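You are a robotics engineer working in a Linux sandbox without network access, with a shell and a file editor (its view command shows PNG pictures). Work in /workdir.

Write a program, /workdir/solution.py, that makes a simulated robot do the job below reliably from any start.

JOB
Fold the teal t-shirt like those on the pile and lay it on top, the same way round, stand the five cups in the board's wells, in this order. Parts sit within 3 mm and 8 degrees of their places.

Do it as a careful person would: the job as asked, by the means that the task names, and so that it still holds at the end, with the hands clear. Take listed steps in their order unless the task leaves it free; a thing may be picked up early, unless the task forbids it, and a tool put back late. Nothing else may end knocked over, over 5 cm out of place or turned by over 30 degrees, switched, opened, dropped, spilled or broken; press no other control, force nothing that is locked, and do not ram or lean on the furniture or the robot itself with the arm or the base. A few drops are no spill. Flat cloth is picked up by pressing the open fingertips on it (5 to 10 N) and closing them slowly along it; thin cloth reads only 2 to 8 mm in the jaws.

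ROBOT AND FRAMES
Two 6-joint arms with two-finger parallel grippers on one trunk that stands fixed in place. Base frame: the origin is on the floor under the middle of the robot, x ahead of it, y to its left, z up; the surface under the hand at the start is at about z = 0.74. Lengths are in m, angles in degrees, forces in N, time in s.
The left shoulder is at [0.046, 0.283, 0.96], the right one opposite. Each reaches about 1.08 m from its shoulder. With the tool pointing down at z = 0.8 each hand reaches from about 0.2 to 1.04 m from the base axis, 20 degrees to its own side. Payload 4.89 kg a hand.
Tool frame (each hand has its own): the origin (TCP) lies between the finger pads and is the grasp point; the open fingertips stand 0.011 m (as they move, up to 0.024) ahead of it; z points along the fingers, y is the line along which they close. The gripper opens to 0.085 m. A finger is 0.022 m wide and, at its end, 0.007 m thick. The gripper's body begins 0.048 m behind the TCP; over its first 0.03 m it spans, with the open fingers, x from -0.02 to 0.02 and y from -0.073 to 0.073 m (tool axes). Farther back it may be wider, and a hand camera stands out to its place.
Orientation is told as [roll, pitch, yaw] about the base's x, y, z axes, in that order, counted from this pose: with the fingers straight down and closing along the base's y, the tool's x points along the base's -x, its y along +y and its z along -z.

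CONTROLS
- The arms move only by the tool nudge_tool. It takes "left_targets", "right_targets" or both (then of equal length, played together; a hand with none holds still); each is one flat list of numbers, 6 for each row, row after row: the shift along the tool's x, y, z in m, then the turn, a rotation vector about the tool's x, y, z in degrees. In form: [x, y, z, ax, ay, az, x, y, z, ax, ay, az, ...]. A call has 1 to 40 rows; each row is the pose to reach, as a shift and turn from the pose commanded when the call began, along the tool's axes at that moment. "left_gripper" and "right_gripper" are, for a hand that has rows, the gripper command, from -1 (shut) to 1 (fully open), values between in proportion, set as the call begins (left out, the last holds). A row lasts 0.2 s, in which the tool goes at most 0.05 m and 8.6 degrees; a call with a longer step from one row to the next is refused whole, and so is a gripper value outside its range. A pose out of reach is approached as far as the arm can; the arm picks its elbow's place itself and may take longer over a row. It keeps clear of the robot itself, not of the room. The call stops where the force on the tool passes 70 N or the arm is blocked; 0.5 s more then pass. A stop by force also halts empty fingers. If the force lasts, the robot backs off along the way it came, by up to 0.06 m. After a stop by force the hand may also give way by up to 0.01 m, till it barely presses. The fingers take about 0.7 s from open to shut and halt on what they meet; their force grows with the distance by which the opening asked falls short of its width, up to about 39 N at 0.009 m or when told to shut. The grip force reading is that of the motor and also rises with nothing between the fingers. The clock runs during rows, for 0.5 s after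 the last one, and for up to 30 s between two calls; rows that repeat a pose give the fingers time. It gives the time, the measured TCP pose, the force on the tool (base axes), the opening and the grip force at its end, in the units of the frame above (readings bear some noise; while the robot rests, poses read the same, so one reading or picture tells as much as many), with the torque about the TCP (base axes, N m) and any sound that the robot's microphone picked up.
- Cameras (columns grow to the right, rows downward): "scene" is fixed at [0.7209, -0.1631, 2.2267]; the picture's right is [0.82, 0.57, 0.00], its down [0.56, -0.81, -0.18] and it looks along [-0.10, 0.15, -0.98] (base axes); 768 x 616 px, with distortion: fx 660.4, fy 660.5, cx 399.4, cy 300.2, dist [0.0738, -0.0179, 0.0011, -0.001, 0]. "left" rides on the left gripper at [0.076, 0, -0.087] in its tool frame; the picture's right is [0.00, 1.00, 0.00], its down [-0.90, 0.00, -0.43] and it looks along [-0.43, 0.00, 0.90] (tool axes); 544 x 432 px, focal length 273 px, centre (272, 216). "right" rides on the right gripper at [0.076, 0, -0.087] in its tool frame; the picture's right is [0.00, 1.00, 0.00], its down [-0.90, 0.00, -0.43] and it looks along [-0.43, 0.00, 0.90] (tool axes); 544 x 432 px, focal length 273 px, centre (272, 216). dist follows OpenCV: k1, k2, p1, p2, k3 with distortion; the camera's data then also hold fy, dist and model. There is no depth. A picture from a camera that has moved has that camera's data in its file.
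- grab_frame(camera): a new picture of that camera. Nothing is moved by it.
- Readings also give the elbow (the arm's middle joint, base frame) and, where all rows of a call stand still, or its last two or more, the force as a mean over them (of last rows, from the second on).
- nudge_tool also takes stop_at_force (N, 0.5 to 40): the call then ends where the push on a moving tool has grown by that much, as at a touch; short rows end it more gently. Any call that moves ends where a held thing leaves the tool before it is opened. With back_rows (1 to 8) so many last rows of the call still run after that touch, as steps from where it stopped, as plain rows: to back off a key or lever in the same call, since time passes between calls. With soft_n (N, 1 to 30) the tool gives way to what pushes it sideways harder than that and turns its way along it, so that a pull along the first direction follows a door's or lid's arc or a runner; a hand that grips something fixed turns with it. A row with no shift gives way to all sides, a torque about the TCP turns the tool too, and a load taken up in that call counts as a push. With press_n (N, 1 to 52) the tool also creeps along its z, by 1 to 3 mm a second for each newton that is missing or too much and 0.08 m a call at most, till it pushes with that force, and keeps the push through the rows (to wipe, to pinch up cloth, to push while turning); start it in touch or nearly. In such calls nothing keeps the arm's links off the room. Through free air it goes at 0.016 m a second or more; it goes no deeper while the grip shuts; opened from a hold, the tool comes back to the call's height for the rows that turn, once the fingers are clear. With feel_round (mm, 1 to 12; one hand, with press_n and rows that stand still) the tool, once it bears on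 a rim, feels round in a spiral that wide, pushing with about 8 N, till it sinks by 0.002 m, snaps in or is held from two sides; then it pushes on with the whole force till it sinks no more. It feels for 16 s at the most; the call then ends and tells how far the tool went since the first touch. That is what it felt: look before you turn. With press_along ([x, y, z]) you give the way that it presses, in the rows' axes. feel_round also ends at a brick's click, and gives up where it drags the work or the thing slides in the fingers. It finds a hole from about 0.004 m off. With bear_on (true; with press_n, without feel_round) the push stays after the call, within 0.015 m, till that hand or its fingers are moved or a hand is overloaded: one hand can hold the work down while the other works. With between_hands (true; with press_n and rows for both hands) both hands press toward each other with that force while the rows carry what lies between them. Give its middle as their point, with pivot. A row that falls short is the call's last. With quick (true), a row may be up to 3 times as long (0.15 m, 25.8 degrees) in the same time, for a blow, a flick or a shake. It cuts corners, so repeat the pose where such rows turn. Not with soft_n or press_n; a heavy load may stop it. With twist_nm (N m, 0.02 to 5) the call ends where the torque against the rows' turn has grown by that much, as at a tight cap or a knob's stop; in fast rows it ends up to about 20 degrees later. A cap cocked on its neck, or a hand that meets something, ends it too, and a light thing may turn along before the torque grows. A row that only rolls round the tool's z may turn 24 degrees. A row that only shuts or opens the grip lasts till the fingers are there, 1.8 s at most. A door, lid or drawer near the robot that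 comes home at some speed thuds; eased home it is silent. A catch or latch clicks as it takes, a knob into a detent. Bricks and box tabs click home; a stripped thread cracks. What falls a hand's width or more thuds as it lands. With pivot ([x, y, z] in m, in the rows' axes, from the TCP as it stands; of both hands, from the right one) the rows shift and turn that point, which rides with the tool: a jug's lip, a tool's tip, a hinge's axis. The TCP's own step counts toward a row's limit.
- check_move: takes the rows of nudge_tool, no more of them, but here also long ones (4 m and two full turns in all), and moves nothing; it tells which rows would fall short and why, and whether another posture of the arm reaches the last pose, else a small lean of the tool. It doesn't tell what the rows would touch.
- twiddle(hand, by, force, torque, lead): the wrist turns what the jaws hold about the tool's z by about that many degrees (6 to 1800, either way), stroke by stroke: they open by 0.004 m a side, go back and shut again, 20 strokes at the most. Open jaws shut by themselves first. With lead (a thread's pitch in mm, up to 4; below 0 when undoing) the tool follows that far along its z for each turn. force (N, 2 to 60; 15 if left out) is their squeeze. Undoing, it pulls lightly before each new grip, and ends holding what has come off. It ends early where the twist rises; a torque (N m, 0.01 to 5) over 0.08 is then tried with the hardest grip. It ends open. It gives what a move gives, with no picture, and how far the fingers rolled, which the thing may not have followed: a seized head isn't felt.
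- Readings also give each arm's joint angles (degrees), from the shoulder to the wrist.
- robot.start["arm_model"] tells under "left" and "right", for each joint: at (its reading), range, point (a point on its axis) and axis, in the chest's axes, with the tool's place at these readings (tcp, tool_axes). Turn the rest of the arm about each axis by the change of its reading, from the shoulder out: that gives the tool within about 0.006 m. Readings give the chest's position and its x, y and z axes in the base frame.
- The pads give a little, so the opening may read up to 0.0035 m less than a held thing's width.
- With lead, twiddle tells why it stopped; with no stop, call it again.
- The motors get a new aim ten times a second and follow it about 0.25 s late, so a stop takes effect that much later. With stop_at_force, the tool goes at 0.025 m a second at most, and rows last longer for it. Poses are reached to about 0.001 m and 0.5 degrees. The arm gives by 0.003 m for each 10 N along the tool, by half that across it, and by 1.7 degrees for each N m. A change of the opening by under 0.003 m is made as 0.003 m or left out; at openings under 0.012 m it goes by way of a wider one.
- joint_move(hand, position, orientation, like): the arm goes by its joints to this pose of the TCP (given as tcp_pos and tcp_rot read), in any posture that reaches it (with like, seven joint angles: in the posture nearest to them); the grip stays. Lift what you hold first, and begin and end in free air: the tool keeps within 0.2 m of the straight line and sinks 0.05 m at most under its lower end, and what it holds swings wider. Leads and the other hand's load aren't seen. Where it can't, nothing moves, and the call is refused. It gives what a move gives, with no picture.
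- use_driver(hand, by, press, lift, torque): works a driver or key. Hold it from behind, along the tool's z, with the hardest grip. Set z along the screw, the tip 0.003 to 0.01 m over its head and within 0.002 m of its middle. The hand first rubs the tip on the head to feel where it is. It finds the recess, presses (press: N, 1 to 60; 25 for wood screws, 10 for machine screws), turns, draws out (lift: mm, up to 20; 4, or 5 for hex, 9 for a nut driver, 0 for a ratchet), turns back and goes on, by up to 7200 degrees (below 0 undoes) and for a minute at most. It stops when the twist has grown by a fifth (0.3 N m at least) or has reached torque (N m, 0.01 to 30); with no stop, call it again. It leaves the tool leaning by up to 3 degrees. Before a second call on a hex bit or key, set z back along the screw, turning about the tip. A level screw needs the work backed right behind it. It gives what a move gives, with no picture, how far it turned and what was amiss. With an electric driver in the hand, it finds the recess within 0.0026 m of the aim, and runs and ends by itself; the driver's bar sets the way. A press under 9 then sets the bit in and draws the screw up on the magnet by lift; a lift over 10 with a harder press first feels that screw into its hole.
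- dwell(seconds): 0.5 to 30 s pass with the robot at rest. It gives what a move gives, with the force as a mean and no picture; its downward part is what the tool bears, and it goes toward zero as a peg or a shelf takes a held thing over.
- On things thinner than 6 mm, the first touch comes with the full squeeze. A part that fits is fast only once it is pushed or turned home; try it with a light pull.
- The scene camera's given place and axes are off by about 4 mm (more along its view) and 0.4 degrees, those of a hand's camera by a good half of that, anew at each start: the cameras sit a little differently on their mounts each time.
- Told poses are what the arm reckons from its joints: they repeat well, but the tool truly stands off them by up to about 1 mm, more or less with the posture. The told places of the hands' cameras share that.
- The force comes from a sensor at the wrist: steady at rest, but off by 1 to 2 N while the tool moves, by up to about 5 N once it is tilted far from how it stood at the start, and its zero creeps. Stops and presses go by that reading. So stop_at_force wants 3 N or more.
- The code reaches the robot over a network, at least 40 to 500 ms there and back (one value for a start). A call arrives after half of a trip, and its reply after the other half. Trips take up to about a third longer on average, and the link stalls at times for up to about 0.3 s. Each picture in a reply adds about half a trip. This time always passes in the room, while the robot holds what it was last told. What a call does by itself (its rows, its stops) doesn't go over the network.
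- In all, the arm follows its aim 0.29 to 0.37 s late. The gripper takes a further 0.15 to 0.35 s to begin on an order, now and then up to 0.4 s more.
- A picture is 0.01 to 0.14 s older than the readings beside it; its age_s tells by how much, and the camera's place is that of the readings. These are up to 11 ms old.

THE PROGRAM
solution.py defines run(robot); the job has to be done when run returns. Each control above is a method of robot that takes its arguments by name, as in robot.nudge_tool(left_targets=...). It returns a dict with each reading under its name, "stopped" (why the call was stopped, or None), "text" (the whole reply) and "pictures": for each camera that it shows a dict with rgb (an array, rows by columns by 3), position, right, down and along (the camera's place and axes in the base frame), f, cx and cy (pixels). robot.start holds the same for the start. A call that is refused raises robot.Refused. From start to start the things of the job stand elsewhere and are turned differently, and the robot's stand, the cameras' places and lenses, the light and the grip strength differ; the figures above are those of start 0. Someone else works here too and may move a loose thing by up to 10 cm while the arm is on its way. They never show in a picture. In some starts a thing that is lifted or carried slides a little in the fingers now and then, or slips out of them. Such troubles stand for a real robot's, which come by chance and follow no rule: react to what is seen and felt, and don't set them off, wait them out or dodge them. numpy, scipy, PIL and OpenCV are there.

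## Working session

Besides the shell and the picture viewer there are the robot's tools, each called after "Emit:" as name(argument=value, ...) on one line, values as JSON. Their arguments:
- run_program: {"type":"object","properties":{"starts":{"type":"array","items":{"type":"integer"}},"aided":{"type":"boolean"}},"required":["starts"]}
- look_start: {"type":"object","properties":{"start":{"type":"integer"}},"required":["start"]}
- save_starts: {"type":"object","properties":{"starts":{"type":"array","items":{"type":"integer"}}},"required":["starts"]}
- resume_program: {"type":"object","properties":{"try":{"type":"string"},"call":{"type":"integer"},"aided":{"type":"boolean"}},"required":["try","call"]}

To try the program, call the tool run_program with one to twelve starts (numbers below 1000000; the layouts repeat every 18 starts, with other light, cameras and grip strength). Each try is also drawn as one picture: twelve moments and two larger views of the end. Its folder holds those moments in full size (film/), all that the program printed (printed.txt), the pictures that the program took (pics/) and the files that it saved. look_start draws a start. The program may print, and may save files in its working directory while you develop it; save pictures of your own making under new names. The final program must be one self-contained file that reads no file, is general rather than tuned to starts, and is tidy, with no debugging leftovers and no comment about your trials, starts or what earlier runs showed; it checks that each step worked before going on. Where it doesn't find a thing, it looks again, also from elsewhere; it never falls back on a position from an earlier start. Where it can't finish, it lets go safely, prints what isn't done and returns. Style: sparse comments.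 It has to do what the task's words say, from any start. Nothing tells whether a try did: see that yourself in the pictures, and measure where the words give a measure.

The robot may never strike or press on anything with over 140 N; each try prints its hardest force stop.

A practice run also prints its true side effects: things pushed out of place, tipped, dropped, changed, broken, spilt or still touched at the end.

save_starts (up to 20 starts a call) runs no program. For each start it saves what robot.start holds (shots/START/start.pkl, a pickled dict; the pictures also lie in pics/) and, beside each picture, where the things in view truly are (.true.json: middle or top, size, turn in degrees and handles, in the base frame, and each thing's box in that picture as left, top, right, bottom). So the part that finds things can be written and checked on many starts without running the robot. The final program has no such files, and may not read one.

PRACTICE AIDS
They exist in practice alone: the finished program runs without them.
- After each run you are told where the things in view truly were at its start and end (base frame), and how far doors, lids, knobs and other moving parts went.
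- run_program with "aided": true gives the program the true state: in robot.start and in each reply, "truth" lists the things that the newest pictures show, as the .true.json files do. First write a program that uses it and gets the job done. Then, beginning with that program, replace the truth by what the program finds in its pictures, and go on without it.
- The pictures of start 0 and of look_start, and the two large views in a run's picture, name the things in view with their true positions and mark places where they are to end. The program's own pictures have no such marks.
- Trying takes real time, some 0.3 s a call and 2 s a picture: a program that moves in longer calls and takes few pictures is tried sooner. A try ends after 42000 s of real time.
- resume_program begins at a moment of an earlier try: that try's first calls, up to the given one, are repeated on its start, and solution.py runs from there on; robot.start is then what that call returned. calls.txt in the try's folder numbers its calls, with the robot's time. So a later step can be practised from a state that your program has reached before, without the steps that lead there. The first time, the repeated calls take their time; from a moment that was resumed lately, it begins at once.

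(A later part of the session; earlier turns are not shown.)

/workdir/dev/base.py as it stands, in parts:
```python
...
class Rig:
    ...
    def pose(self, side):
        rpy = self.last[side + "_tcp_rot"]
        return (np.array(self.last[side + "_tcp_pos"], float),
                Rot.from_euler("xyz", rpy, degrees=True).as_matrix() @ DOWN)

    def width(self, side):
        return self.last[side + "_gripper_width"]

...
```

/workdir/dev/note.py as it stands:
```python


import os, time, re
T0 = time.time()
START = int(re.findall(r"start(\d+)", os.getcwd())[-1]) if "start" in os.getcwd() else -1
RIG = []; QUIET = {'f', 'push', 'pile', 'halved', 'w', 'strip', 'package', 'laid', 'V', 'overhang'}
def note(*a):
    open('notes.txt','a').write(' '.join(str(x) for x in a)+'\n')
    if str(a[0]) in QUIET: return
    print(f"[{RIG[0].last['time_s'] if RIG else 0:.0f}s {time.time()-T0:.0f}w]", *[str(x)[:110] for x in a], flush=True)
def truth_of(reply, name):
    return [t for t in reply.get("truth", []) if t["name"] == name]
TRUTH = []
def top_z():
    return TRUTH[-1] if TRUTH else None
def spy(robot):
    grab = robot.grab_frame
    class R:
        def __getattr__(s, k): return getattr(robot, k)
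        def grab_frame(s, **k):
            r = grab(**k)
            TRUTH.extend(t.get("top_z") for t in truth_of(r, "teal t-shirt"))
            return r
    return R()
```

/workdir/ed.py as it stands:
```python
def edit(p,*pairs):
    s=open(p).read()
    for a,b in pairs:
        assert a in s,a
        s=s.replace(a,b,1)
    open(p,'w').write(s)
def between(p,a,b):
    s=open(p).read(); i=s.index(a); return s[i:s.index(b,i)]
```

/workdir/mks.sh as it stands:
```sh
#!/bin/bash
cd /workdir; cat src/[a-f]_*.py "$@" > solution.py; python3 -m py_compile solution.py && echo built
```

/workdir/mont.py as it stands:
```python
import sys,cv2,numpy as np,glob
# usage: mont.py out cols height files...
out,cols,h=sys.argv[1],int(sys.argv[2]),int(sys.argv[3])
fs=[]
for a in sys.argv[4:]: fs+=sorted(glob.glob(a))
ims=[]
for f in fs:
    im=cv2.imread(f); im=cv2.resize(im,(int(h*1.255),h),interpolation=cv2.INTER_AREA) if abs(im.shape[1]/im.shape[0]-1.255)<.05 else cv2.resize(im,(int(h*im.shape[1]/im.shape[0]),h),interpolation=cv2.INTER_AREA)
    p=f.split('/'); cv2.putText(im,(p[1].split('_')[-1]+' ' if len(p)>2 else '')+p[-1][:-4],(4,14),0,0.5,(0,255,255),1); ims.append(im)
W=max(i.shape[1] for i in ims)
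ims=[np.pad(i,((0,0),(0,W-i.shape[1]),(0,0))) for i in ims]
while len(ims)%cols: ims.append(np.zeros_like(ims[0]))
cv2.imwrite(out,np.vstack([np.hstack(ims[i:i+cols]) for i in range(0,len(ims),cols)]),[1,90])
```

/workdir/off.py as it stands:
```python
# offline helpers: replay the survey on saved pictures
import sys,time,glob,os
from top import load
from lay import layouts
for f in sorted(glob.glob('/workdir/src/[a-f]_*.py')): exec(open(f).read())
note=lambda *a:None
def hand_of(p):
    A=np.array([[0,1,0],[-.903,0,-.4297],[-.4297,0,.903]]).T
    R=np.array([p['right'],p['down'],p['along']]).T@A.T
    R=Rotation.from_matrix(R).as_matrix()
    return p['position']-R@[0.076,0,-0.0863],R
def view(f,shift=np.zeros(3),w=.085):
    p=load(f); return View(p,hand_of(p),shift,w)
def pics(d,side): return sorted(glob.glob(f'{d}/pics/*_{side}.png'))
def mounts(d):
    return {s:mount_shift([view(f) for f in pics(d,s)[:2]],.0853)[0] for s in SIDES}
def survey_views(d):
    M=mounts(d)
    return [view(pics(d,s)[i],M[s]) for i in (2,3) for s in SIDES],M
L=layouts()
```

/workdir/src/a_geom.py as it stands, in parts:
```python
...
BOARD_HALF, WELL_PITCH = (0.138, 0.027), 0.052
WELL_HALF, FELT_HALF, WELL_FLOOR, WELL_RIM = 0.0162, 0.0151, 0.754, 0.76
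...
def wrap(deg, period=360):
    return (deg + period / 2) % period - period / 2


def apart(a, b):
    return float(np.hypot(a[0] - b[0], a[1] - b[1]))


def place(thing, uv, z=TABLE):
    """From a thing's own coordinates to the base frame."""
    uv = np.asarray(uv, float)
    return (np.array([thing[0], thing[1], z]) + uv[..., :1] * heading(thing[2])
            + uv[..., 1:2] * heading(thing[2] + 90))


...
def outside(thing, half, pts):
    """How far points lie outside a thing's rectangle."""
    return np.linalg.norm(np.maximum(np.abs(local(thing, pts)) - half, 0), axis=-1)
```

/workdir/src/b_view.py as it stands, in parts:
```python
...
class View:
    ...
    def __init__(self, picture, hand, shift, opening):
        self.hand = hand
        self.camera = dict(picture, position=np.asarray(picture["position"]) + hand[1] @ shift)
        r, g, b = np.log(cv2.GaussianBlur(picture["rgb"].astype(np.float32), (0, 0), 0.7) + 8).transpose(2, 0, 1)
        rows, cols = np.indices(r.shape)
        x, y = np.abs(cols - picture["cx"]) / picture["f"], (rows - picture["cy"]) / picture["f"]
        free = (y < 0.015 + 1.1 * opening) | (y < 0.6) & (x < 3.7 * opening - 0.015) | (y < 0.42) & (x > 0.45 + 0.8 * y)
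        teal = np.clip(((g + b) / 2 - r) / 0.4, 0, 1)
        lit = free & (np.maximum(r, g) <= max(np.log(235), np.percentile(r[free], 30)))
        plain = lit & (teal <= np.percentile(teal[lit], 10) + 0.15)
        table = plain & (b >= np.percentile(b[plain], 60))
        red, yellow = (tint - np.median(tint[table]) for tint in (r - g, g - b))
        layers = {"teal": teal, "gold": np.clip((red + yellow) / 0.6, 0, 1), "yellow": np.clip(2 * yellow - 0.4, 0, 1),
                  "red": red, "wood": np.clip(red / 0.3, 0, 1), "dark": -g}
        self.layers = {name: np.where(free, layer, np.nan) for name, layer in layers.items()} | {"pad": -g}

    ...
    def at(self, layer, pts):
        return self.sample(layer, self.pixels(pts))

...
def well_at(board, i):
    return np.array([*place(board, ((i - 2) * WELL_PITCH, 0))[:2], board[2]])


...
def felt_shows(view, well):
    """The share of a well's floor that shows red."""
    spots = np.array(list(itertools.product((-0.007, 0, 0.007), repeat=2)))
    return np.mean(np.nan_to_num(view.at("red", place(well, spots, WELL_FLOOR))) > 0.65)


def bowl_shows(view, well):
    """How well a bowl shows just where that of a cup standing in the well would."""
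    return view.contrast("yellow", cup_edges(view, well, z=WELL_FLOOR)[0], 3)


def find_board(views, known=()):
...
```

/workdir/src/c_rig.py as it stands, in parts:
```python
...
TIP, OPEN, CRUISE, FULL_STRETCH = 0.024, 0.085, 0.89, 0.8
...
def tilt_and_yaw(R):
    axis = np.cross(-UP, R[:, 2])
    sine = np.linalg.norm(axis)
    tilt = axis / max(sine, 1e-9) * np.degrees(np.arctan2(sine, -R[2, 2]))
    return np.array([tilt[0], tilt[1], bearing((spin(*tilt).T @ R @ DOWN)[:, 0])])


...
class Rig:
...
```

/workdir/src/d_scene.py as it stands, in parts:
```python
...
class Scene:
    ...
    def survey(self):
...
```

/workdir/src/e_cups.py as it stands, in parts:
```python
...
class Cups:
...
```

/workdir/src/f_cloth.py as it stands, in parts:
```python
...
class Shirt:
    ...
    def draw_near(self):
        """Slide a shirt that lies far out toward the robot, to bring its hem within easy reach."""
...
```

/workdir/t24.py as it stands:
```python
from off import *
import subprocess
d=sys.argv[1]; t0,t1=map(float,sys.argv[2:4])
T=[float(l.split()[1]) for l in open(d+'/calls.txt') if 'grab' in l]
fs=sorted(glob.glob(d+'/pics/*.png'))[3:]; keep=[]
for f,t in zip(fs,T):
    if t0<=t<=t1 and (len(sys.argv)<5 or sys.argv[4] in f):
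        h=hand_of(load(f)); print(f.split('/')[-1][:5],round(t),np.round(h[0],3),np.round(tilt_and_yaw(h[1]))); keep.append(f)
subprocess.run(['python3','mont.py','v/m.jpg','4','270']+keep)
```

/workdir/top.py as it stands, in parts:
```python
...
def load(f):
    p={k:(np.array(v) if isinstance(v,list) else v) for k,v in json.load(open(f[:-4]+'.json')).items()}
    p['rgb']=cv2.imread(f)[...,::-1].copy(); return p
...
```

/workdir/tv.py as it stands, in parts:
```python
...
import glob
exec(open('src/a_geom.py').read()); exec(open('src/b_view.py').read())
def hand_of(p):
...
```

Emit:
run_program(starts=[241,245,254,259,270,273,274,275,283,284,287,299])

```text
start 241: the program ran to its end; ended at 791 s after 526 calls; force stops 0; side effects: none; picture: runs/034_start241/film.png
truly, at the start (base frame, m): teal t-shirt middle [0.834, 0.1, 0.742], its own corners (two of the hem, then the upper outer ends) [[1.066, 0.266, 0.742], [1.065, -0.067, 0.742], [0.719, -0.153, 0.743], [0.719, 0.352, 0.743]], the middle of its top edge [0.631, 0.1, 0.742], 100% lying open; prize board middle [0.853, 0.529, 0.75], turned 69.0 degrees; prize cup middle [0.701, -0.217, 0.771], turned -168.0 degrees; prize cup middle [0.623, -0.328, 0.771], turned -61.0 degrees; prize cup middle [0.726, -0.307, 0.771], turned -147.0 degrees; prize cup middle [0.68, -0.151, 0.771], turned 133.0 degrees; prize cup middle [0.646, -0.216, 0.771], turned -173.0 degrees
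truly, at the end (base frame, m): teal t-shirt middle [0.907, -0.233, 0.798], its own corners (two of the hem, then the upper outer ends) [[0.944, -0.184, 0.792], [0.973, -0.28, 0.795], [0.957, -0.259, 0.808], [0.961, -0.184, 0.811]], the middle of its top edge [1.026, -0.244, 0.783], 30% lying open; prize board middle [0.853, 0.529, 0.75], turned 69.0 degrees; prize cup middle [0.701, -0.217, 0.771], turned -168.0 degrees; prize cup middle [0.623, -0.328, 0.771], turned -61.0 degrees; prize cup middle [0.744, -0.421, 0.771], turned -146.0 degrees; prize cup middle [0.685, -0.375, 0.771], turned 133.0 degrees; prize cup middle [0.646, -0.216, 0.771], turned -173.0 degrees
Not done: standing the cups in the wells; not every well holds a cup.

start 245: the program ran to its end; ended at 676 s after 367 calls; force stops 0; side effects: none; picture: runs/034_start245/film.png
truly, at the start (base frame, m): teal t-shirt middle [0.784, 0.15, 0.742], its own corners (two of the hem, then the upper outer ends) [[1.016, 0.316, 0.742], [1.015, -0.017, 0.742], [0.669, -0.103, 0.743], [0.669, 0.402, 0.743]], the middle of its top edge [0.581, 0.15, 0.742], 100% lying open; prize board middle [0.865, 0.461, 0.75], turned -93.0 degrees; prize cup middle [0.612, -0.347, 0.771], turned 14.0 degrees; prize cup middle [0.659, -0.251, 0.771], turned 86.0 degrees; prize cup middle [0.623, -0.085, 0.771], turned -12.0 degrees; prize cup middle [0.671, -0.383, 0.771], turned -135.0 degrees; prize cup middle [0.568, -0.124, 0.771], turned -5.0 degrees; folded teal t-shirt middle [0.823, -0.224, 0.771], turned -90.0 degrees; folded teal t-shirt middle [0.818, -0.23, 0.75], turned -93.0 degrees
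truly, at the end (base frame, m): teal t-shirt middle [0.919, 0.366, 0.756], its own corners (two of the hem, then the upper outer ends) [[1.11, 0.426, 0.742], [0.941, 0.162, 0.742], [0.936, 0.447, 0.775], [0.745, 0.427, 0.747]], the middle of its top edge [0.816, 0.317, 0.765], 42% lying open; prize board middle [0.865, 0.463, 0.75], turned -92.0 degrees; prize cup middle [0.865, 0.463, 0.785], turned -2.0 degrees; prize cup middle [0.916, 0.461, 0.785], turned -3.0 degrees; prize cup middle [0.761, 0.468, 0.785], turned -92.0 degrees; prize cup middle [0.814, 0.466, 0.785], turned 178.0 degrees; prize cup middle [0.968, 0.458, 0.785], turned -92.0 degrees
Not done: folding the shirt onto the pile; a cup stays in the way.

start 254: the program ran to its end; ended at 625 s after 363 calls; force stops 0; side effects: none; picture: runs/034_start254/film.png
truly, at the start (base frame, m): teal t-shirt middle [0.834, 0.0, 0.742], its own corners (two of the hem, then the upper outer ends) [[1.066, 0.166, 0.742], [1.065, -0.167, 0.742], [0.719, -0.253, 0.743], [0.719, 0.252, 0.743]], the middle of its top edge [0.631, 0.0, 0.742], 100% lying open; prize board middle [0.794, 0.436, 0.75], turned 35.0 degrees; prize cup middle [0.636, -0.365, 0.771], turned -117.0 degrees; prize cup middle [0.726, -0.456, 0.771], turned 159.0 degrees; prize cup middle [0.778, -0.526, 0.771], turned -95.0 degrees; prize cup middle [0.811, -0.323, 0.771], turned -117.0 degrees; prize cup middle [0.849, -0.201, 0.771], turned 105.0 degrees; folded teal t-shirt middle [0.974, -0.354, 0.771], turned -86.0 degrees; folded teal t-shirt middle [0.969, -0.36, 0.75], turned -89.0 degrees
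truly, at the end (base frame, m): teal t-shirt middle [0.963, -0.359, 0.795], its own corners (two of the hem, then the upper outer ends) [[1.032, -0.307, 0.794], [1.029, -0.352, 0.798], [1.038, -0.396, 0.811], [1.017, -0.299, 0.803]], the middle of its top edge [1.075, -0.344, 0.783], 29% lying open; prize board middle [0.794, 0.436, 0.75], turned 35.0 degrees; prize cup middle [0.794, 0.437, 0.785], turned -145.0 degrees; prize cup middle [0.765, 0.48, 0.785], turned 124.0 degrees; prize cup middle [0.824, 0.394, 0.785], turned -146.0 degrees; prize cup middle [0.735, 0.522, 0.785], turned -145.0 degrees; prize cup middle [0.854, 0.351, 0.785], turned 34.0 degrees

start 259: the program ran to its end; ended at 644 s after 367 calls; force stops 0; side effects: none; picture: runs/034_start259/film.png
truly, at the start (base frame, m): teal t-shirt middle [0.834, 0.1, 0.742], its own corners (two of the hem, then the upper outer ends) [[1.066, 0.266, 0.742], [1.065, -0.067, 0.742], [0.719, -0.153, 0.743], [0.719, 0.352, 0.743]], the middle of its top edge [0.631, 0.1, 0.742], 100% lying open; prize board middle [0.853, 0.529, 0.75], turned 69.0 degrees; prize cup middle [0.701, -0.217, 0.771], turned -168.0 degrees; prize cup middle [0.623, -0.328, 0.771], turned -61.0 degrees; prize cup middle [0.726, -0.307, 0.771], turned -147.0 degrees; prize cup middle [0.68, -0.151, 0.771], turned 133.0 degrees; prize cup middle [0.646, -0.216, 0.771], turned -173.0 degrees
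truly, at the end (base frame, m): teal t-shirt middle [0.908, -0.241, 0.796], its own corners (two of the hem, then the upper outer ends) [[0.971, -0.224, 0.79], [0.978, -0.302, 0.803], [0.961, -0.294, 0.811], [0.98, -0.196, 0.802]], the middle of its top edge [1.022, -0.251, 0.783], 28% lying open; prize board middle [0.853, 0.529, 0.75], turned 69.0 degrees; prize cup middle [0.902, 0.511, 0.785], turned 159.0 degrees; prize cup middle [0.854, 0.529, 0.785], turned 159.0 degrees; prize cup middle [0.756, 0.567, 0.785], turned 159.0 degrees; prize cup middle [0.805, 0.548, 0.785], turned 69.0 degrees; prize cup middle [0.95, 0.492, 0.785], turned 159.0 degrees

start 270: the program ran to its end; ended at 702 s after 380 calls; force stops 0; side effects: none; picture: runs/034_start270/film.png
truly, at the start (base frame, m): teal t-shirt middle [0.734, 0.05, 0.742], its own corners (two of the hem, then the upper outer ends) [[0.966, 0.216, 0.742], [0.965, -0.117, 0.742], [0.619, -0.203, 0.743], [0.619, 0.302, 0.743]], the middle of its top edge [0.531, 0.05, 0.742], 100% lying open; prize board middle [0.689, 0.433, 0.75], turned -73.0 degrees; prize cup middle [0.635, -0.308, 0.771], turned -105.0 degrees; prize cup middle [0.553, -0.217, 0.771], turned 48.0 degrees; prize cup middle [0.674, -0.387, 0.771], turned 13.0 degrees; prize cup middle [0.52, -0.391, 0.771], turned -89.0 degrees; prize cup middle [0.644, -0.486, 0.771], turned -74.0 degrees; folded teal t-shirt middle [0.87, -0.241, 0.771], turned -78.0 degrees; folded teal t-shirt middle [0.866, -0.248, 0.75], turned -80.0 degrees
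truly, at the end (base frame, m): teal t-shirt middle [0.856, -0.244, 0.795], its own corners (two of the hem, then the upper outer ends) [[0.912, -0.217, 0.798], [0.929, -0.244, 0.789], [0.901, -0.28, 0.81], [0.895, -0.214, 0.795]], the middle of its top edge [0.976, -0.239, 0.783], 29% lying open; prize board middle [0.689, 0.433, 0.75], turned -73.0 degrees; prize cup middle [0.688, 0.433, 0.785], turned -72.0 degrees; prize cup middle [0.788, 0.463, 0.785], turned 107.0 degrees; prize cup middle [0.638, 0.418, 0.785], turned 17.0 degrees; prize cup middle [0.74, 0.448, 0.785], turned -73.0 degrees; prize cup middle [0.59, 0.403, 0.785], turned 107.0 degrees

start 273: the program ran to its end; ended at 568 s after 327 calls; force stops 0; side effects: none; picture: runs/034_start273/film.png
truly, at the start (base frame, m): teal t-shirt middle [0.734, 0.05, 0.742], its own corners (two of the hem, then the upper outer ends) [[0.966, 0.216, 0.742], [0.965, -0.117, 0.742], [0.619, -0.203, 0.743], [0.619, 0.302, 0.743]], the middle of its top edge [0.531, 0.05, 0.742], 100% lying open; prize board middle [0.67, 0.46, 0.75], turned -150.0 degrees; prize cup middle [0.523, -0.281, 0.771], turned -171.0 degrees; prize cup middle [0.642, -0.251, 0.771], turned -22.0 degrees; prize cup middle [0.58, -0.388, 0.771], turned 98.0 degrees; prize cup middle [0.588, -0.26, 0.771], turned -173.0 degrees; prize cup middle [0.615, -0.503, 0.771], turned 32.0 degrees; folded teal t-shirt middle [0.817, -0.274, 0.771], turned -89.0 degrees; folded teal t-shirt middle [0.812, -0.28, 0.75], turned -92.0 degrees
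truly, at the end (base frame, m): teal t-shirt middle [0.799, -0.275, 0.795], its own corners (two of the hem, then the upper outer ends) [[0.877, -0.207, 0.788], [0.877, -0.295, 0.789], [0.819, -0.27, 0.805], [0.847, -0.226, 0.815]], the middle of its top edge [0.907, -0.276, 0.783], 28% lying open; prize board middle [0.67, 0.46, 0.75], turned -150.0 degrees; prize cup middle [0.696, 0.414, 0.785], turned 120.0 degrees; prize cup middle [0.669, 0.459, 0.785], turned -61.0 degrees; prize cup middle [0.644, 0.504, 0.785], turned -150.0 degrees; prize cup middle [0.721, 0.369, 0.785], turned 119.0 degrees; prize cup middle [0.618, 0.551, 0.785], turned -61.0 degrees

start 274: the program ran to its end; ended at 466 s after 303 calls; force stops 0; side effects: none; picture: runs/034_start274/film.png
truly, at the start (base frame, m): teal t-shirt middle [0.684, 0.15, 0.742], its own corners (two of the hem, then the upper outer ends) [[0.916, 0.316, 0.742], [0.915, -0.017, 0.742], [0.569, -0.103, 0.743], [0.569, 0.402, 0.743]], the middle of its top edge [0.481, 0.15, 0.742], 100% lying open; prize board middle [0.753, 0.46, 0.75], turned -82.0 degrees; prize cup middle [0.516, -0.112, 0.771], turned -128.0 degrees; prize cup middle [0.579, -0.151, 0.771], turned -104.0 degrees; prize cup middle [0.476, -0.253, 0.771], turned 55.0 degrees; prize cup middle [0.527, -0.358, 0.771], turned -125.0 degrees; prize cup middle [0.468, -0.182, 0.771], turned 82.0 degrees; folded teal t-shirt middle [0.803, -0.157, 0.771], turned -90.0 degrees; folded teal t-shirt middle [0.797, -0.163, 0.75], turned -93.0 degrees
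truly, at the end (base frame, m): teal t-shirt middle [0.792, -0.158, 0.795], its own corners (two of the hem, then the upper outer ends) [[0.872, -0.126, 0.792], [0.865, -0.173, 0.797], [0.866, -0.151, 0.79], [0.858, -0.105, 0.807]], the middle of its top edge [0.898, -0.158, 0.783], 29% lying open; prize board middle [0.751, 0.463, 0.75], turned -82.0 degrees; prize cup middle [0.854, 0.477, 0.785], turned -82.0 degrees; prize cup middle [0.802, 0.471, 0.785], turned -172.0 degrees; prize cup middle [0.699, 0.455, 0.785], turned 98.0 degrees; prize cup middle [0.648, 0.449, 0.785], turned -82.0 degrees; prize cup middle [0.75, 0.463, 0.785], turned 8.0 degrees

start 275: the program ran to its end; ended at 475 s after 251 calls; force stops 0; side effects: none; picture: runs/034_start275/film.png
truly, at the start (base frame, m): teal t-shirt middle [0.684, 0.05, 0.742], its own corners (two of the hem, then the upper outer ends) [[0.916, 0.216, 0.742], [0.915, -0.117, 0.742], [0.569, -0.203, 0.743], [0.569, 0.302, 0.743]], the middle of its top edge [0.481, 0.05, 0.742], 100% lying open; prize board middle [0.749, 0.432, 0.75], turned -172.0 degrees; prize cup middle [0.672, -0.459, 0.771], turned -148.0 degrees; prize cup middle [0.494, -0.184, 0.771], turned -74.0 degrees; prize cup middle [0.643, -0.239, 0.771], turned 59.0 degrees; prize cup middle [0.578, -0.373, 0.771], turned -13.0 degrees; prize cup middle [0.55, -0.438, 0.771], turned 40.0 degrees; folded teal t-shirt middle [0.822, -0.303, 0.771], turned -98.0 degrees
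truly, at the end (base frame, m): teal t-shirt middle [0.81, -0.302, 0.796], its own corners (two of the hem, then the upper outer ends) [[0.874, -0.293, 0.794], [0.88, -0.342, 0.79], [0.873, -0.364, 0.807], [0.858, -0.254, 0.815]], the middle of its top edge [0.916, -0.322, 0.783], 29% lying open; prize board middle [0.749, 0.432, 0.75], turned -172.0 degrees; prize cup middle [0.749, 0.431, 0.785], turned 98.0 degrees; prize cup middle [0.764, 0.328, 0.785], turned -172.0 degrees; prize cup middle [0.756, 0.381, 0.785], turned 9.0 degrees; prize cup middle [0.734, 0.534, 0.785], turned -82.0 degrees; prize cup middle [0.741, 0.484, 0.785], turned -81.0 degrees

start 283: the program ran to its end; ended at 462 s after 278 calls; force stops 0; side effects: none; picture: runs/034_start283/film.png
truly, at the start (base frame, m): teal t-shirt middle [0.734, 0.1, 0.742], its own corners (two of the hem, then the upper outer ends) [[0.966, 0.266, 0.742], [0.965, -0.067, 0.742], [0.619, -0.153, 0.743], [0.619, 0.352, 0.743]], the middle of its top edge [0.531, 0.1, 0.742], 100% lying open; prize board middle [0.792, 0.492, 0.75], turned -137.0 degrees; prize cup middle [0.549, -0.14, 0.771], turned 135.0 degrees; prize cup middle [0.624, -0.285, 0.771], turned -11.0 degrees; prize cup middle [0.563, -0.453, 0.771], turned 107.0 degrees; prize cup middle [0.513, -0.382, 0.771], turned -13.0 degrees; prize cup middle [0.531, -0.299, 0.771], turned -127.0 degrees; folded teal t-shirt middle [0.806, -0.279, 0.771], turned -64.0 degrees; folded teal t-shirt middle [0.803, -0.287, 0.75], turned -67.0 degrees
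truly, at the end (base frame, m): teal t-shirt middle [0.794, -0.284, 0.795], its own corners (two of the hem, then the upper outer ends) [[0.853, -0.225, 0.791], [0.877, -0.32, 0.802], [0.88, -0.291, 0.804], [0.816, -0.204, 0.804]], the middle of its top edge [0.894, -0.232, 0.783], 29% lying open; prize board middle [0.792, 0.492, 0.75], turned -137.0 degrees; prize cup middle [0.864, 0.418, 0.785], turned 133.0 degrees; prize cup middle [0.829, 0.455, 0.785], turned -46.0 degrees; prize cup middle [0.721, 0.568, 0.785], turned 44.0 degrees; prize cup middle [0.792, 0.493, 0.785], turned -47.0 degrees; prize cup middle [0.757, 0.53, 0.785], turned -136.0 degrees

start 284: the program ran to its end; ended at 728 s after 354 calls; force stops 0; side effects: none; picture: runs/034_start284/film.png
truly, at the start (base frame, m): teal t-shirt middle [0.834, -0.05, 0.742], its own corners (two of the hem, then the upper outer ends) [[1.066, 0.116, 0.742], [1.065, -0.217, 0.742], [0.719, -0.303, 0.743], [0.719, 0.202, 0.743]], the middle of its top edge [0.631, -0.05, 0.742], 100% lying open; prize board middle [0.825, 0.417, 0.75], turned -136.0 degrees; prize cup middle [0.609, -0.536, 0.771], turned -117.0 degrees; prize cup middle [0.635, -0.357, 0.771], turned -172.0 degrees; prize cup middle [0.751, -0.486, 0.771], turned -144.0 degrees; prize cup middle [0.669, -0.548, 0.771], turned -170.0 degrees; prize cup middle [0.712, -0.405, 0.771], turned -97.0 degrees; folded teal t-shirt middle [0.948, -0.406, 0.771], turned -109.0 degrees; folded teal t-shirt middle [0.941, -0.41, 0.75], turned -111.0 degrees
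truly, at the end (base frame, m): teal t-shirt middle [0.92, -0.402, 0.794], its own corners (two of the hem, then the upper outer ends) [[0.99, -0.394, 0.79], [0.979, -0.43, 0.79], [0.949, -0.444, 0.797], [0.977, -0.354, 0.808]], the middle of its top edge [1.03, -0.43, 0.783], 29% lying open; prize board middle [0.825, 0.417, 0.75], turned -136.0 degrees; prize cup middle [0.79, 0.454, 0.785], turned -136.0 degrees; prize cup middle [0.898, 0.342, 0.785], turned 135.0 degrees; prize cup middle [0.753, 0.492, 0.785], turned 135.0 degrees; prize cup middle [0.826, 0.416, 0.785], turned 135.0 degrees; prize cup middle [0.862, 0.379, 0.785], turned -136.0 degrees

start 287: the program ran to its end; ended at 476 s after 294 calls; force stops 0; side effects: none; picture: runs/034_start287/film.png
truly, at the start (base frame, m): teal t-shirt middle [0.679, -0.026, 0.742], its own corners (two of the hem, then the upper outer ends) [[0.911, 0.139, 0.742], [0.91, -0.194, 0.742], [0.563, -0.278, 0.743], [0.565, 0.227, 0.743]], the middle of its top edge [0.476, -0.025, 0.742], 100% lying open; prize board middle [0.585, 0.278, 0.75], turned -83.0 degrees; prize cup middle [0.613, -0.532, 0.771], turned 125.0 degrees; prize cup middle [0.616, -0.341, 0.771], turned 124.0 degrees; prize cup middle [0.515, -0.282, 0.771], turned -70.0 degrees; prize cup middle [0.482, -0.542, 0.771], turned -41.0 degrees; prize cup middle [0.507, -0.446, 0.771], turned -126.0 degrees; folded teal t-shirt middle [0.81, -0.391, 0.771], turned -81.0 degrees; folded teal t-shirt middle [0.805, -0.398, 0.75], turned -84.0 degrees
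truly, at the end (base frame, m): teal t-shirt middle [0.808, -0.384, 0.795], its own corners (two of the hem, then the upper outer ends) [[0.88, -0.352, 0.79], [0.88, -0.402, 0.793], [0.863, -0.452, 0.809], [0.889, -0.344, 0.793]], the middle of its top edge [0.919, -0.393, 0.783], 30% lying open; prize board middle [0.585, 0.278, 0.75], turned -83.0 degrees; prize cup middle [0.534, 0.271, 0.785], turned 97.0 degrees; prize cup middle [0.637, 0.284, 0.785], turned 98.0 degrees; prize cup middle [0.689, 0.291, 0.785], turned -83.0 degrees; prize cup middle [0.483, 0.264, 0.785], turned 7.0 degrees; prize cup middle [0.585, 0.277, 0.785], turned -83.0 degrees; folded teal t-shirt middle [0.812, -0.385, 0.771], turned -80.0 degrees; folded teal t-shirt middle [0.807, -0.387, 0.75], turned -82.0 degrees

start 299: the program ran to its end; ended at 576 s after 380 calls; force stops 0; side effects: none; picture: runs/034_start299/film.png
truly, at the start (base frame, m): teal t-shirt middle [0.784, 0.15, 0.742], its own corners (two of the hem, then the upper outer ends) [[1.015, 0.317, 0.742], [1.015, -0.016, 0.742], [0.669, -0.102, 0.743], [0.669, 0.402, 0.743]], the middle of its top edge [0.581, 0.15, 0.742], 100% lying open; prize board middle [0.865, 0.461, 0.75], turned -93.0 degrees; prize cup middle [0.612, -0.347, 0.771], turned 14.0 degrees; prize cup middle [0.659, -0.251, 0.771], turned 86.0 degrees; prize cup middle [0.623, -0.085, 0.771], turned -12.0 degrees; prize cup middle [0.671, -0.383, 0.771], turned -135.0 degrees; prize cup middle [0.568, -0.124, 0.771], turned -5.0 degrees; folded teal t-shirt middle [0.824, -0.224, 0.771], turned -90.0 degrees; folded teal t-shirt middle [0.818, -0.23, 0.75], turned -93.0 degrees
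truly, at the end (base frame, m): teal t-shirt middle [0.806, -0.225, 0.796], its own corners (two of the hem, then the upper outer ends) [[0.903, -0.198, 0.795], [0.874, -0.247, 0.789], [0.839, -0.271, 0.796], [0.858, -0.159, 0.817]], the middle of its top edge [0.914, -0.215, 0.786], 28% lying open; prize board middle [0.866, 0.461, 0.75], turned -93.0 degrees; prize cup middle [0.814, 0.465, 0.785], turned -93.0 degrees; prize cup middle [0.867, 0.461, 0.785], turned -3.0 degrees; prize cup middle [0.917, 0.458, 0.785], turned -93.0 degrees; prize cup middle [0.762, 0.467, 0.785], turned 177.0 degrees; prize cup middle [0.971, 0.457, 0.785], turned -3.0 degrees
```

```bash
cd /workdir; python3 t24.py runs/034_start241 770 800; cp v/m.jpg v/m1.jpg; python3 t24.py runs/034_start245 10 75 | head -14
```

```text
572_l 782 [0.779 0.421 1.091] [-0. 11. -0.]
573_r 782 [ 0.659 -0.361  1.119] [ 0. 11.  0.]
575_l 784 [0.727 0.115 1.192] [ -0.  -1. -25.]
576_r 784 [ 0.848 -0.301  1.065] [-0.  2. -0.]
013_l 13 [0.706 0.151 1.219] [ 0. -4. -0.]
016_r 18 [ 0.624 -0.087  0.854] [ -0.  -0. -11.]
027_l 33 [0.779 0.419 1.091] [ 0. 11.  0.]
028_r 33 [ 0.658 -0.361  1.119] [-0. 11.  0.]
030_l 36 [0.726 0.116 1.193] [ -0.  -1. -25.]
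032_r 36 [ 0.848 -0.3    1.064] [-0.  2.  0.]
036_r 44 [ 0.599 -0.077  0.853] [ -0.   0. -39.]
042_l 54 [0.778 0.42  1.09 ] [-0. 11.  0.]
044_r 55 [ 0.658 -0.36   1.119] [ 0. 11. -0.]
046_l 58 [0.725 0.116 1.192] [ -0.  -1. -25.]
047_r 58 [ 0.847 -0.299  1.065] [-0.  2.  0.]
051_r 66 [ 0.599 -0.077  0.854] [  0.  -0. -39.]
```

View /workdir/v/m1.jpg

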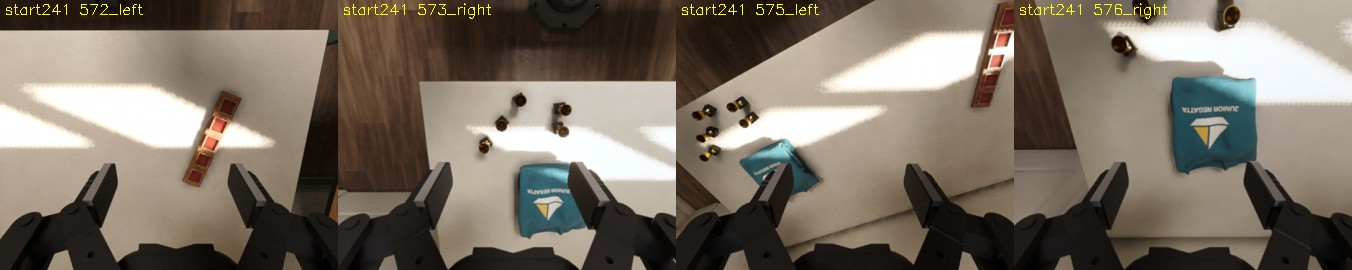

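View /workdir/v/m.jpg

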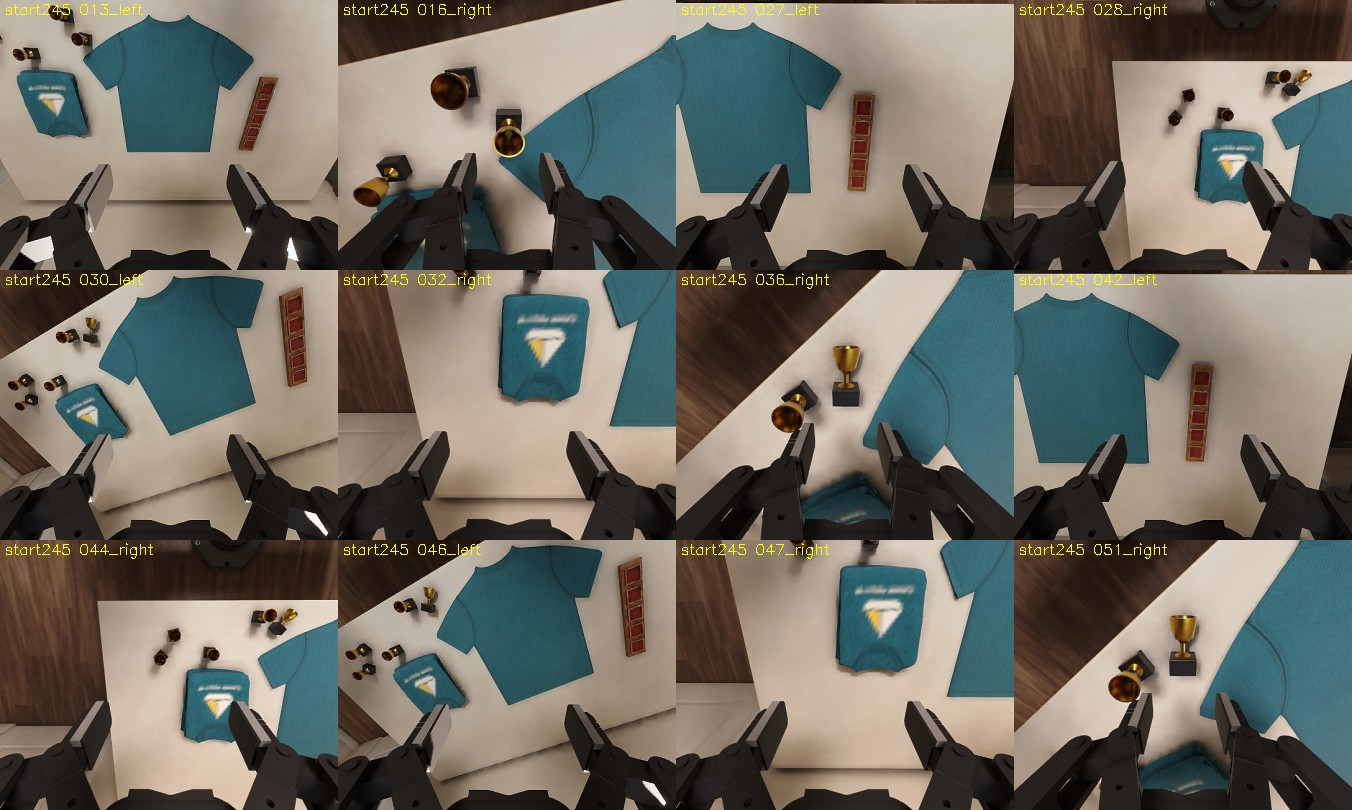

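```bash
cd /workdir && cat > t26.py <<'E'
from off import *
d='runs/034_start241'; M=mounts(d); b=np.array([.853,.529,-21.]); k=0; keep=[]
for f in pics(d,'left'):
    p=load(f); h=hand_of(p); a=p['along']-0.257*p['down']; c=p['position']+a*(0.74-p['position'][2])/a[2]
    if apart(c,b)<.06 and abs(np.linalg.norm(c-p['position'])-.3)<.03:
        v=view(f,M['left']); bb,sc=find_board([v],[b]); k+=1
        print(f[-12:-9],np.round(bb,3),round(sc,2),[round(felt_shows(v,well_at(b,i)),1) for i in range(5)],[round(bowl_shows(v,well_at(b,i)),2) for i in range(5)],round(tilt_and_yaw(h[1])[2]))
        keep.append(f)
        if k==3: break
n=int(keep[0][-12:-9]); fs=[f for f in sorted(glob.glob(d+'/pics/*.png')) if int(f.split('/')[-1][:3])>=n][:4]
import subprocess; subprocess.run(['python3','mont.py','v/m.jpg','4','270']+fs)
E
python3 t26.py; cat > dev/t_near.py <<'E'
def run(robot):
    robot = spy(robot)
    rig = Rig(robot); RIG.append(rig)
    scene = Scene(rig); scene.survey()
    cups = Cups(rig, scene); shirt = Shirt(rig, scene, cups)
    take = cups.take
    def logged(side, pose):
        note("take", np.round(pose[0], 4), np.round(tilt_and_yaw(pose[1])))
        take(side, pose); note("held", rig.width(side))
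    cups.take = logged
    n = [0]; rec = cups.recover
    def recover():
        n[0] += 1
        if n[0] > 2: raise SystemExit
        rec()
    cups.recover = recover
    try: shirt.draw_near()
    except (Trouble, SystemExit) as t: note("TROUBLE", t)
E
./mks.sh dev/note.py dev/t_near.py
```

```text
198 [  0.854   0.529 -20.905] 0.64 [np.float64(1.0), np.float64(0.3), np.float64(0.0), np.float64(1.0), np.float64(1.0)] [np.float64(0.02), np.float64(0.12), np.float64(-0.01), np.float64(-0.04), np.float64(-0.01)] 69
200 [  0.853   0.53  -20.925] 0.65 [np.float64(1.0), np.float64(0.3), np.float64(0.0), np.float64(1.0), np.float64(1.0)] [np.float64(-0.01), np.float64(-0.0), np.float64(-0.08), np.float64(-0.05), np.float64(-0.02)] 94
217 [  0.854   0.529 -21.011] 0.67 [np.float64(1.0), np.float64(0.3), np.float64(0.0), np.float64(1.0), np.float64(1.0)] [np.float64(0.02), np.float64(0.05), np.float64(0.0), np.float64(-0.05), np.float64(-0.01)] 69
built
```

View /workdir/v/m.jpg

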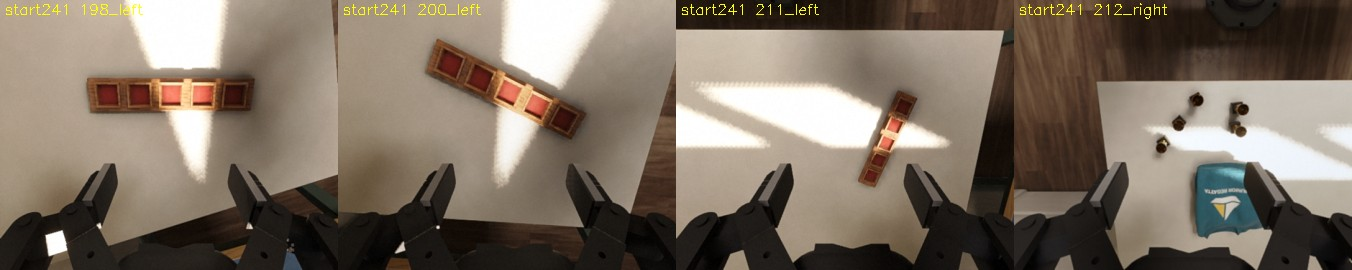

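Emit:
run_program(starts=[245], aided=true)

```text
start 245: the program ran to its end; ended at 48 s after 31 calls; force stops 0; side effects: prize tee is still touched; picture: runs/035_start245/film.png
truly, at the start (base frame, m): teal t-shirt middle [0.784, 0.15, 0.742], its own corners (two of the hem, then the upper outer ends) [[1.016, 0.316, 0.742], [1.015, -0.017, 0.742], [0.669, -0.103, 0.743], [0.669, 0.402, 0.743]], the middle of its top edge [0.581, 0.15, 0.742], 100% lying open; prize board middle [0.865, 0.461, 0.75], turned -93.0 degrees; prize cup middle [0.612, -0.347, 0.771], turned 14.0 degrees; prize cup middle [0.659, -0.251, 0.771], turned 86.0 degrees; prize cup middle [0.623, -0.085, 0.771], turned -12.0 degrees; prize cup middle [0.671, -0.383, 0.771], turned -135.0 degrees; prize cup middle [0.568, -0.124, 0.771], turned -5.0 degrees; folded teal t-shirt middle [0.823, -0.224, 0.771], turned -90.0 degrees; folded teal t-shirt middle [0.818, -0.23, 0.75], turned -93.0 degrees
truly, at the end (base frame, m): teal t-shirt middle [0.736, 0.15, 0.742], its own corners (two of the hem, then the upper outer ends) [[0.967, 0.317, 0.742], [0.967, -0.016, 0.742], [0.624, -0.102, 0.741], [0.624, 0.401, 0.742]], the middle of its top edge [0.535, 0.15, 0.742], 100% lying open; prize board middle [0.865, 0.461, 0.75], turned -93.0 degrees; prize cup middle [0.612, -0.347, 0.771], turned 14.0 degrees; prize cup middle [0.659, -0.251, 0.771], turned 86.0 degrees; prize cup middle [0.64, -0.165, 0.771], turned -12.0 degrees; prize cup middle [0.671, -0.383, 0.771], turned -135.0 degrees; prize cup middle [0.568, -0.124, 0.771], turned -5.0 degrees; folded teal t-shirt middle [0.823, -0.224, 0.771], turned -90.0 degrees; folded teal t-shirt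 middle [0.818, -0.23, 0.75], turned -93.0 degrees
[17s 19w] take [ 0.6235 -0.0852  0.7735] [  0.  -0. -12.]
[27s 27w] held 0.03
```

```bash
cd /workdir && python3 - <<'E'
from ed import *
edit('src/b_view.py',
('''"red": red, "wood": np.clip(red / 0.3, 0, 1), "dark": -g}''','''"red": red, "felt": red - np.maximum(yellow, 0), "wood": np.clip(red / 0.3, 0, 1), "dark": -g}'''),
('''view.at("red", place(well, spots, WELL_FLOOR))) > 0.65)''','''view.at("felt", place(well, spots, WELL_FLOOR))) > 0.25)'''))
E
cat > t25.py <<'E'
from off import *
B={11:(.865,.461,-3),1:(.714,.39,-52),2:(.794,.436,-55),6:(.776,.404,43),8:(.725,.406,-61),9:(.77,.364,8),10:(.74,.323,-10),12:(.77,.452,16),14:(.825,.417,-46),15:(.721,.438,-58),17:(.585,.277,7),7:(.853,.529,-21),0:(.689,.433,17),3:(.67,.46,-60),4:(.753,.46,8),5:(.749,.432,-82),13:(.792,.492,-47)}
spots=np.array(list(itertools.product((-0.007,0,0.007),repeat=2)))
for d in sorted(glob.glob('runs/028*')+glob.glob('runs/03[34]*')):
    n=int(d.split('start')[1]); b=np.array(B.get(n%18,(0,0,0)),float)
    if d.endswith('034_start245'): continue
    M=mounts(d); S=[]; E=[]; O=[]
    for f in pics(d,'left'):
        p=load(f); h=hand_of(p); yaw=tilt_and_yaw(h[1])[2]
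        a=p['along']-0.257*p['down']; c=p['position']+a*(0.74-p['position'][2])/a[2]
        if abs(h[0][2]-.853)<.006 and abs(wrap(yaw-b[2]))<4 and outside(b,BOARD_HALF,h[0])<.01 and n!=218:
            v=view(f,M['left'],.048); tip=h[0]+TIP*h[1][:,2]; S.append(np.sort(v.at('felt',place(np.array([*tip[:2],b[2]]),spots,WELL_FLOOR)))[2])
        elif apart(c,b)<.06 and abs(np.linalg.norm(c-p['position'])-.3)<.02:
            v=view(f,M['left']); bb=find_board([v],[b])[0]
            for i in range(5):
                w=well_at(bb,i); x=np.sort(v.at('felt',place(w,spots,WELL_FLOOR)))[2]; (E if x>.25 else O).append((x,bowl_shows(v,w)))
    E,O=np.array(E+[(9,-9)]),np.array(O+[(-9,9)])
    print(n,'S%.2f E %.2f b%.2f O %.2f b%.2f'%(min(S,default=9),E[:,0].min(),E[:,1].max(),O[:,0].max(),O[:,1].min()),end=' | ',flush=True)
E
timeout 570 python3 t25.py
```

```text
108 S0.85 E 0.86 b0.02 O 0.07 b0.46 | 112 S0.87 E 0.85 b0.02 O 0.14 b0.25 | 131 S0.87 E 0.88 b-0.01 O 0.21 b0.23 | 133 S0.85 E 0.84 b0.02 O -0.03 b0.58 | 135 S0.87 E 0.86 b0.02 O 0.01 b0.47 | 137 S0.86 E 0.81 b0.00 O -0.07 b0.48 | 209 S0.81 E 0.83 b0.01 O -0.16 b0.51 | 217 S0.87 E 0.86 b0.00 O 0.02 b0.62 | 218 S9.00 E 0.82 b0.09 O 0.02 b0.34 | 222 S0.82 E 0.81 b0.01 O -0.00 b0.37 | 223 S0.59 E 0.53 b0.06 O 0.10 b0.18 | 224 S0.85 E 0.85 b-0.00 O 0.04 b0.34 | 225 S0.72 E 0.71 b0.02 O 0.19 b0.33 | 226 S0.86 E 0.87 b0.01 O -0.30 b0.67 | 228 S0.87 E 0.86 b0.01 O -0.00 b0.56 | 230 S0.88 E 0.86 b0.02 O 0.02 b0.29 | 231 S0.87 E 0.87 b0.00 O -0.03 b0.61 | 233 S0.83 E 0.83 b0.02 O 0.08 b0.47 | 241 S9.00 E 0.32 b0.10 O -9.00 b9.00 | 254 S0.56 E 0.55 b0.01 O -0.09 b0.64 | 259 S0.84 E 0.86 b0.02 O 0.00 b0.46 | 270 S0.87 E 0.85 b0.01 O -0.01 b0.46 | 273 S0.86 E 0.87 b0.01 O 0.03 b0.43 | 274 S0.84 E 0.81 b0.01 O -0.04 b0.58 | 275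 S0.85 E 0.85 b0.00 O 0.05 b0.36 | 283 S0.85 E 0.85 b0.01 O 0.12 b0.29 | 284 S0.89 E 0.87 b0.00 O 0.05 b0.17 | 287 S0.84 E 0.86 b0.01 O 0.03 b0.55 | 299 S0.87 E 0.84 b-0.00 O -0.09 b0.35 | 
```

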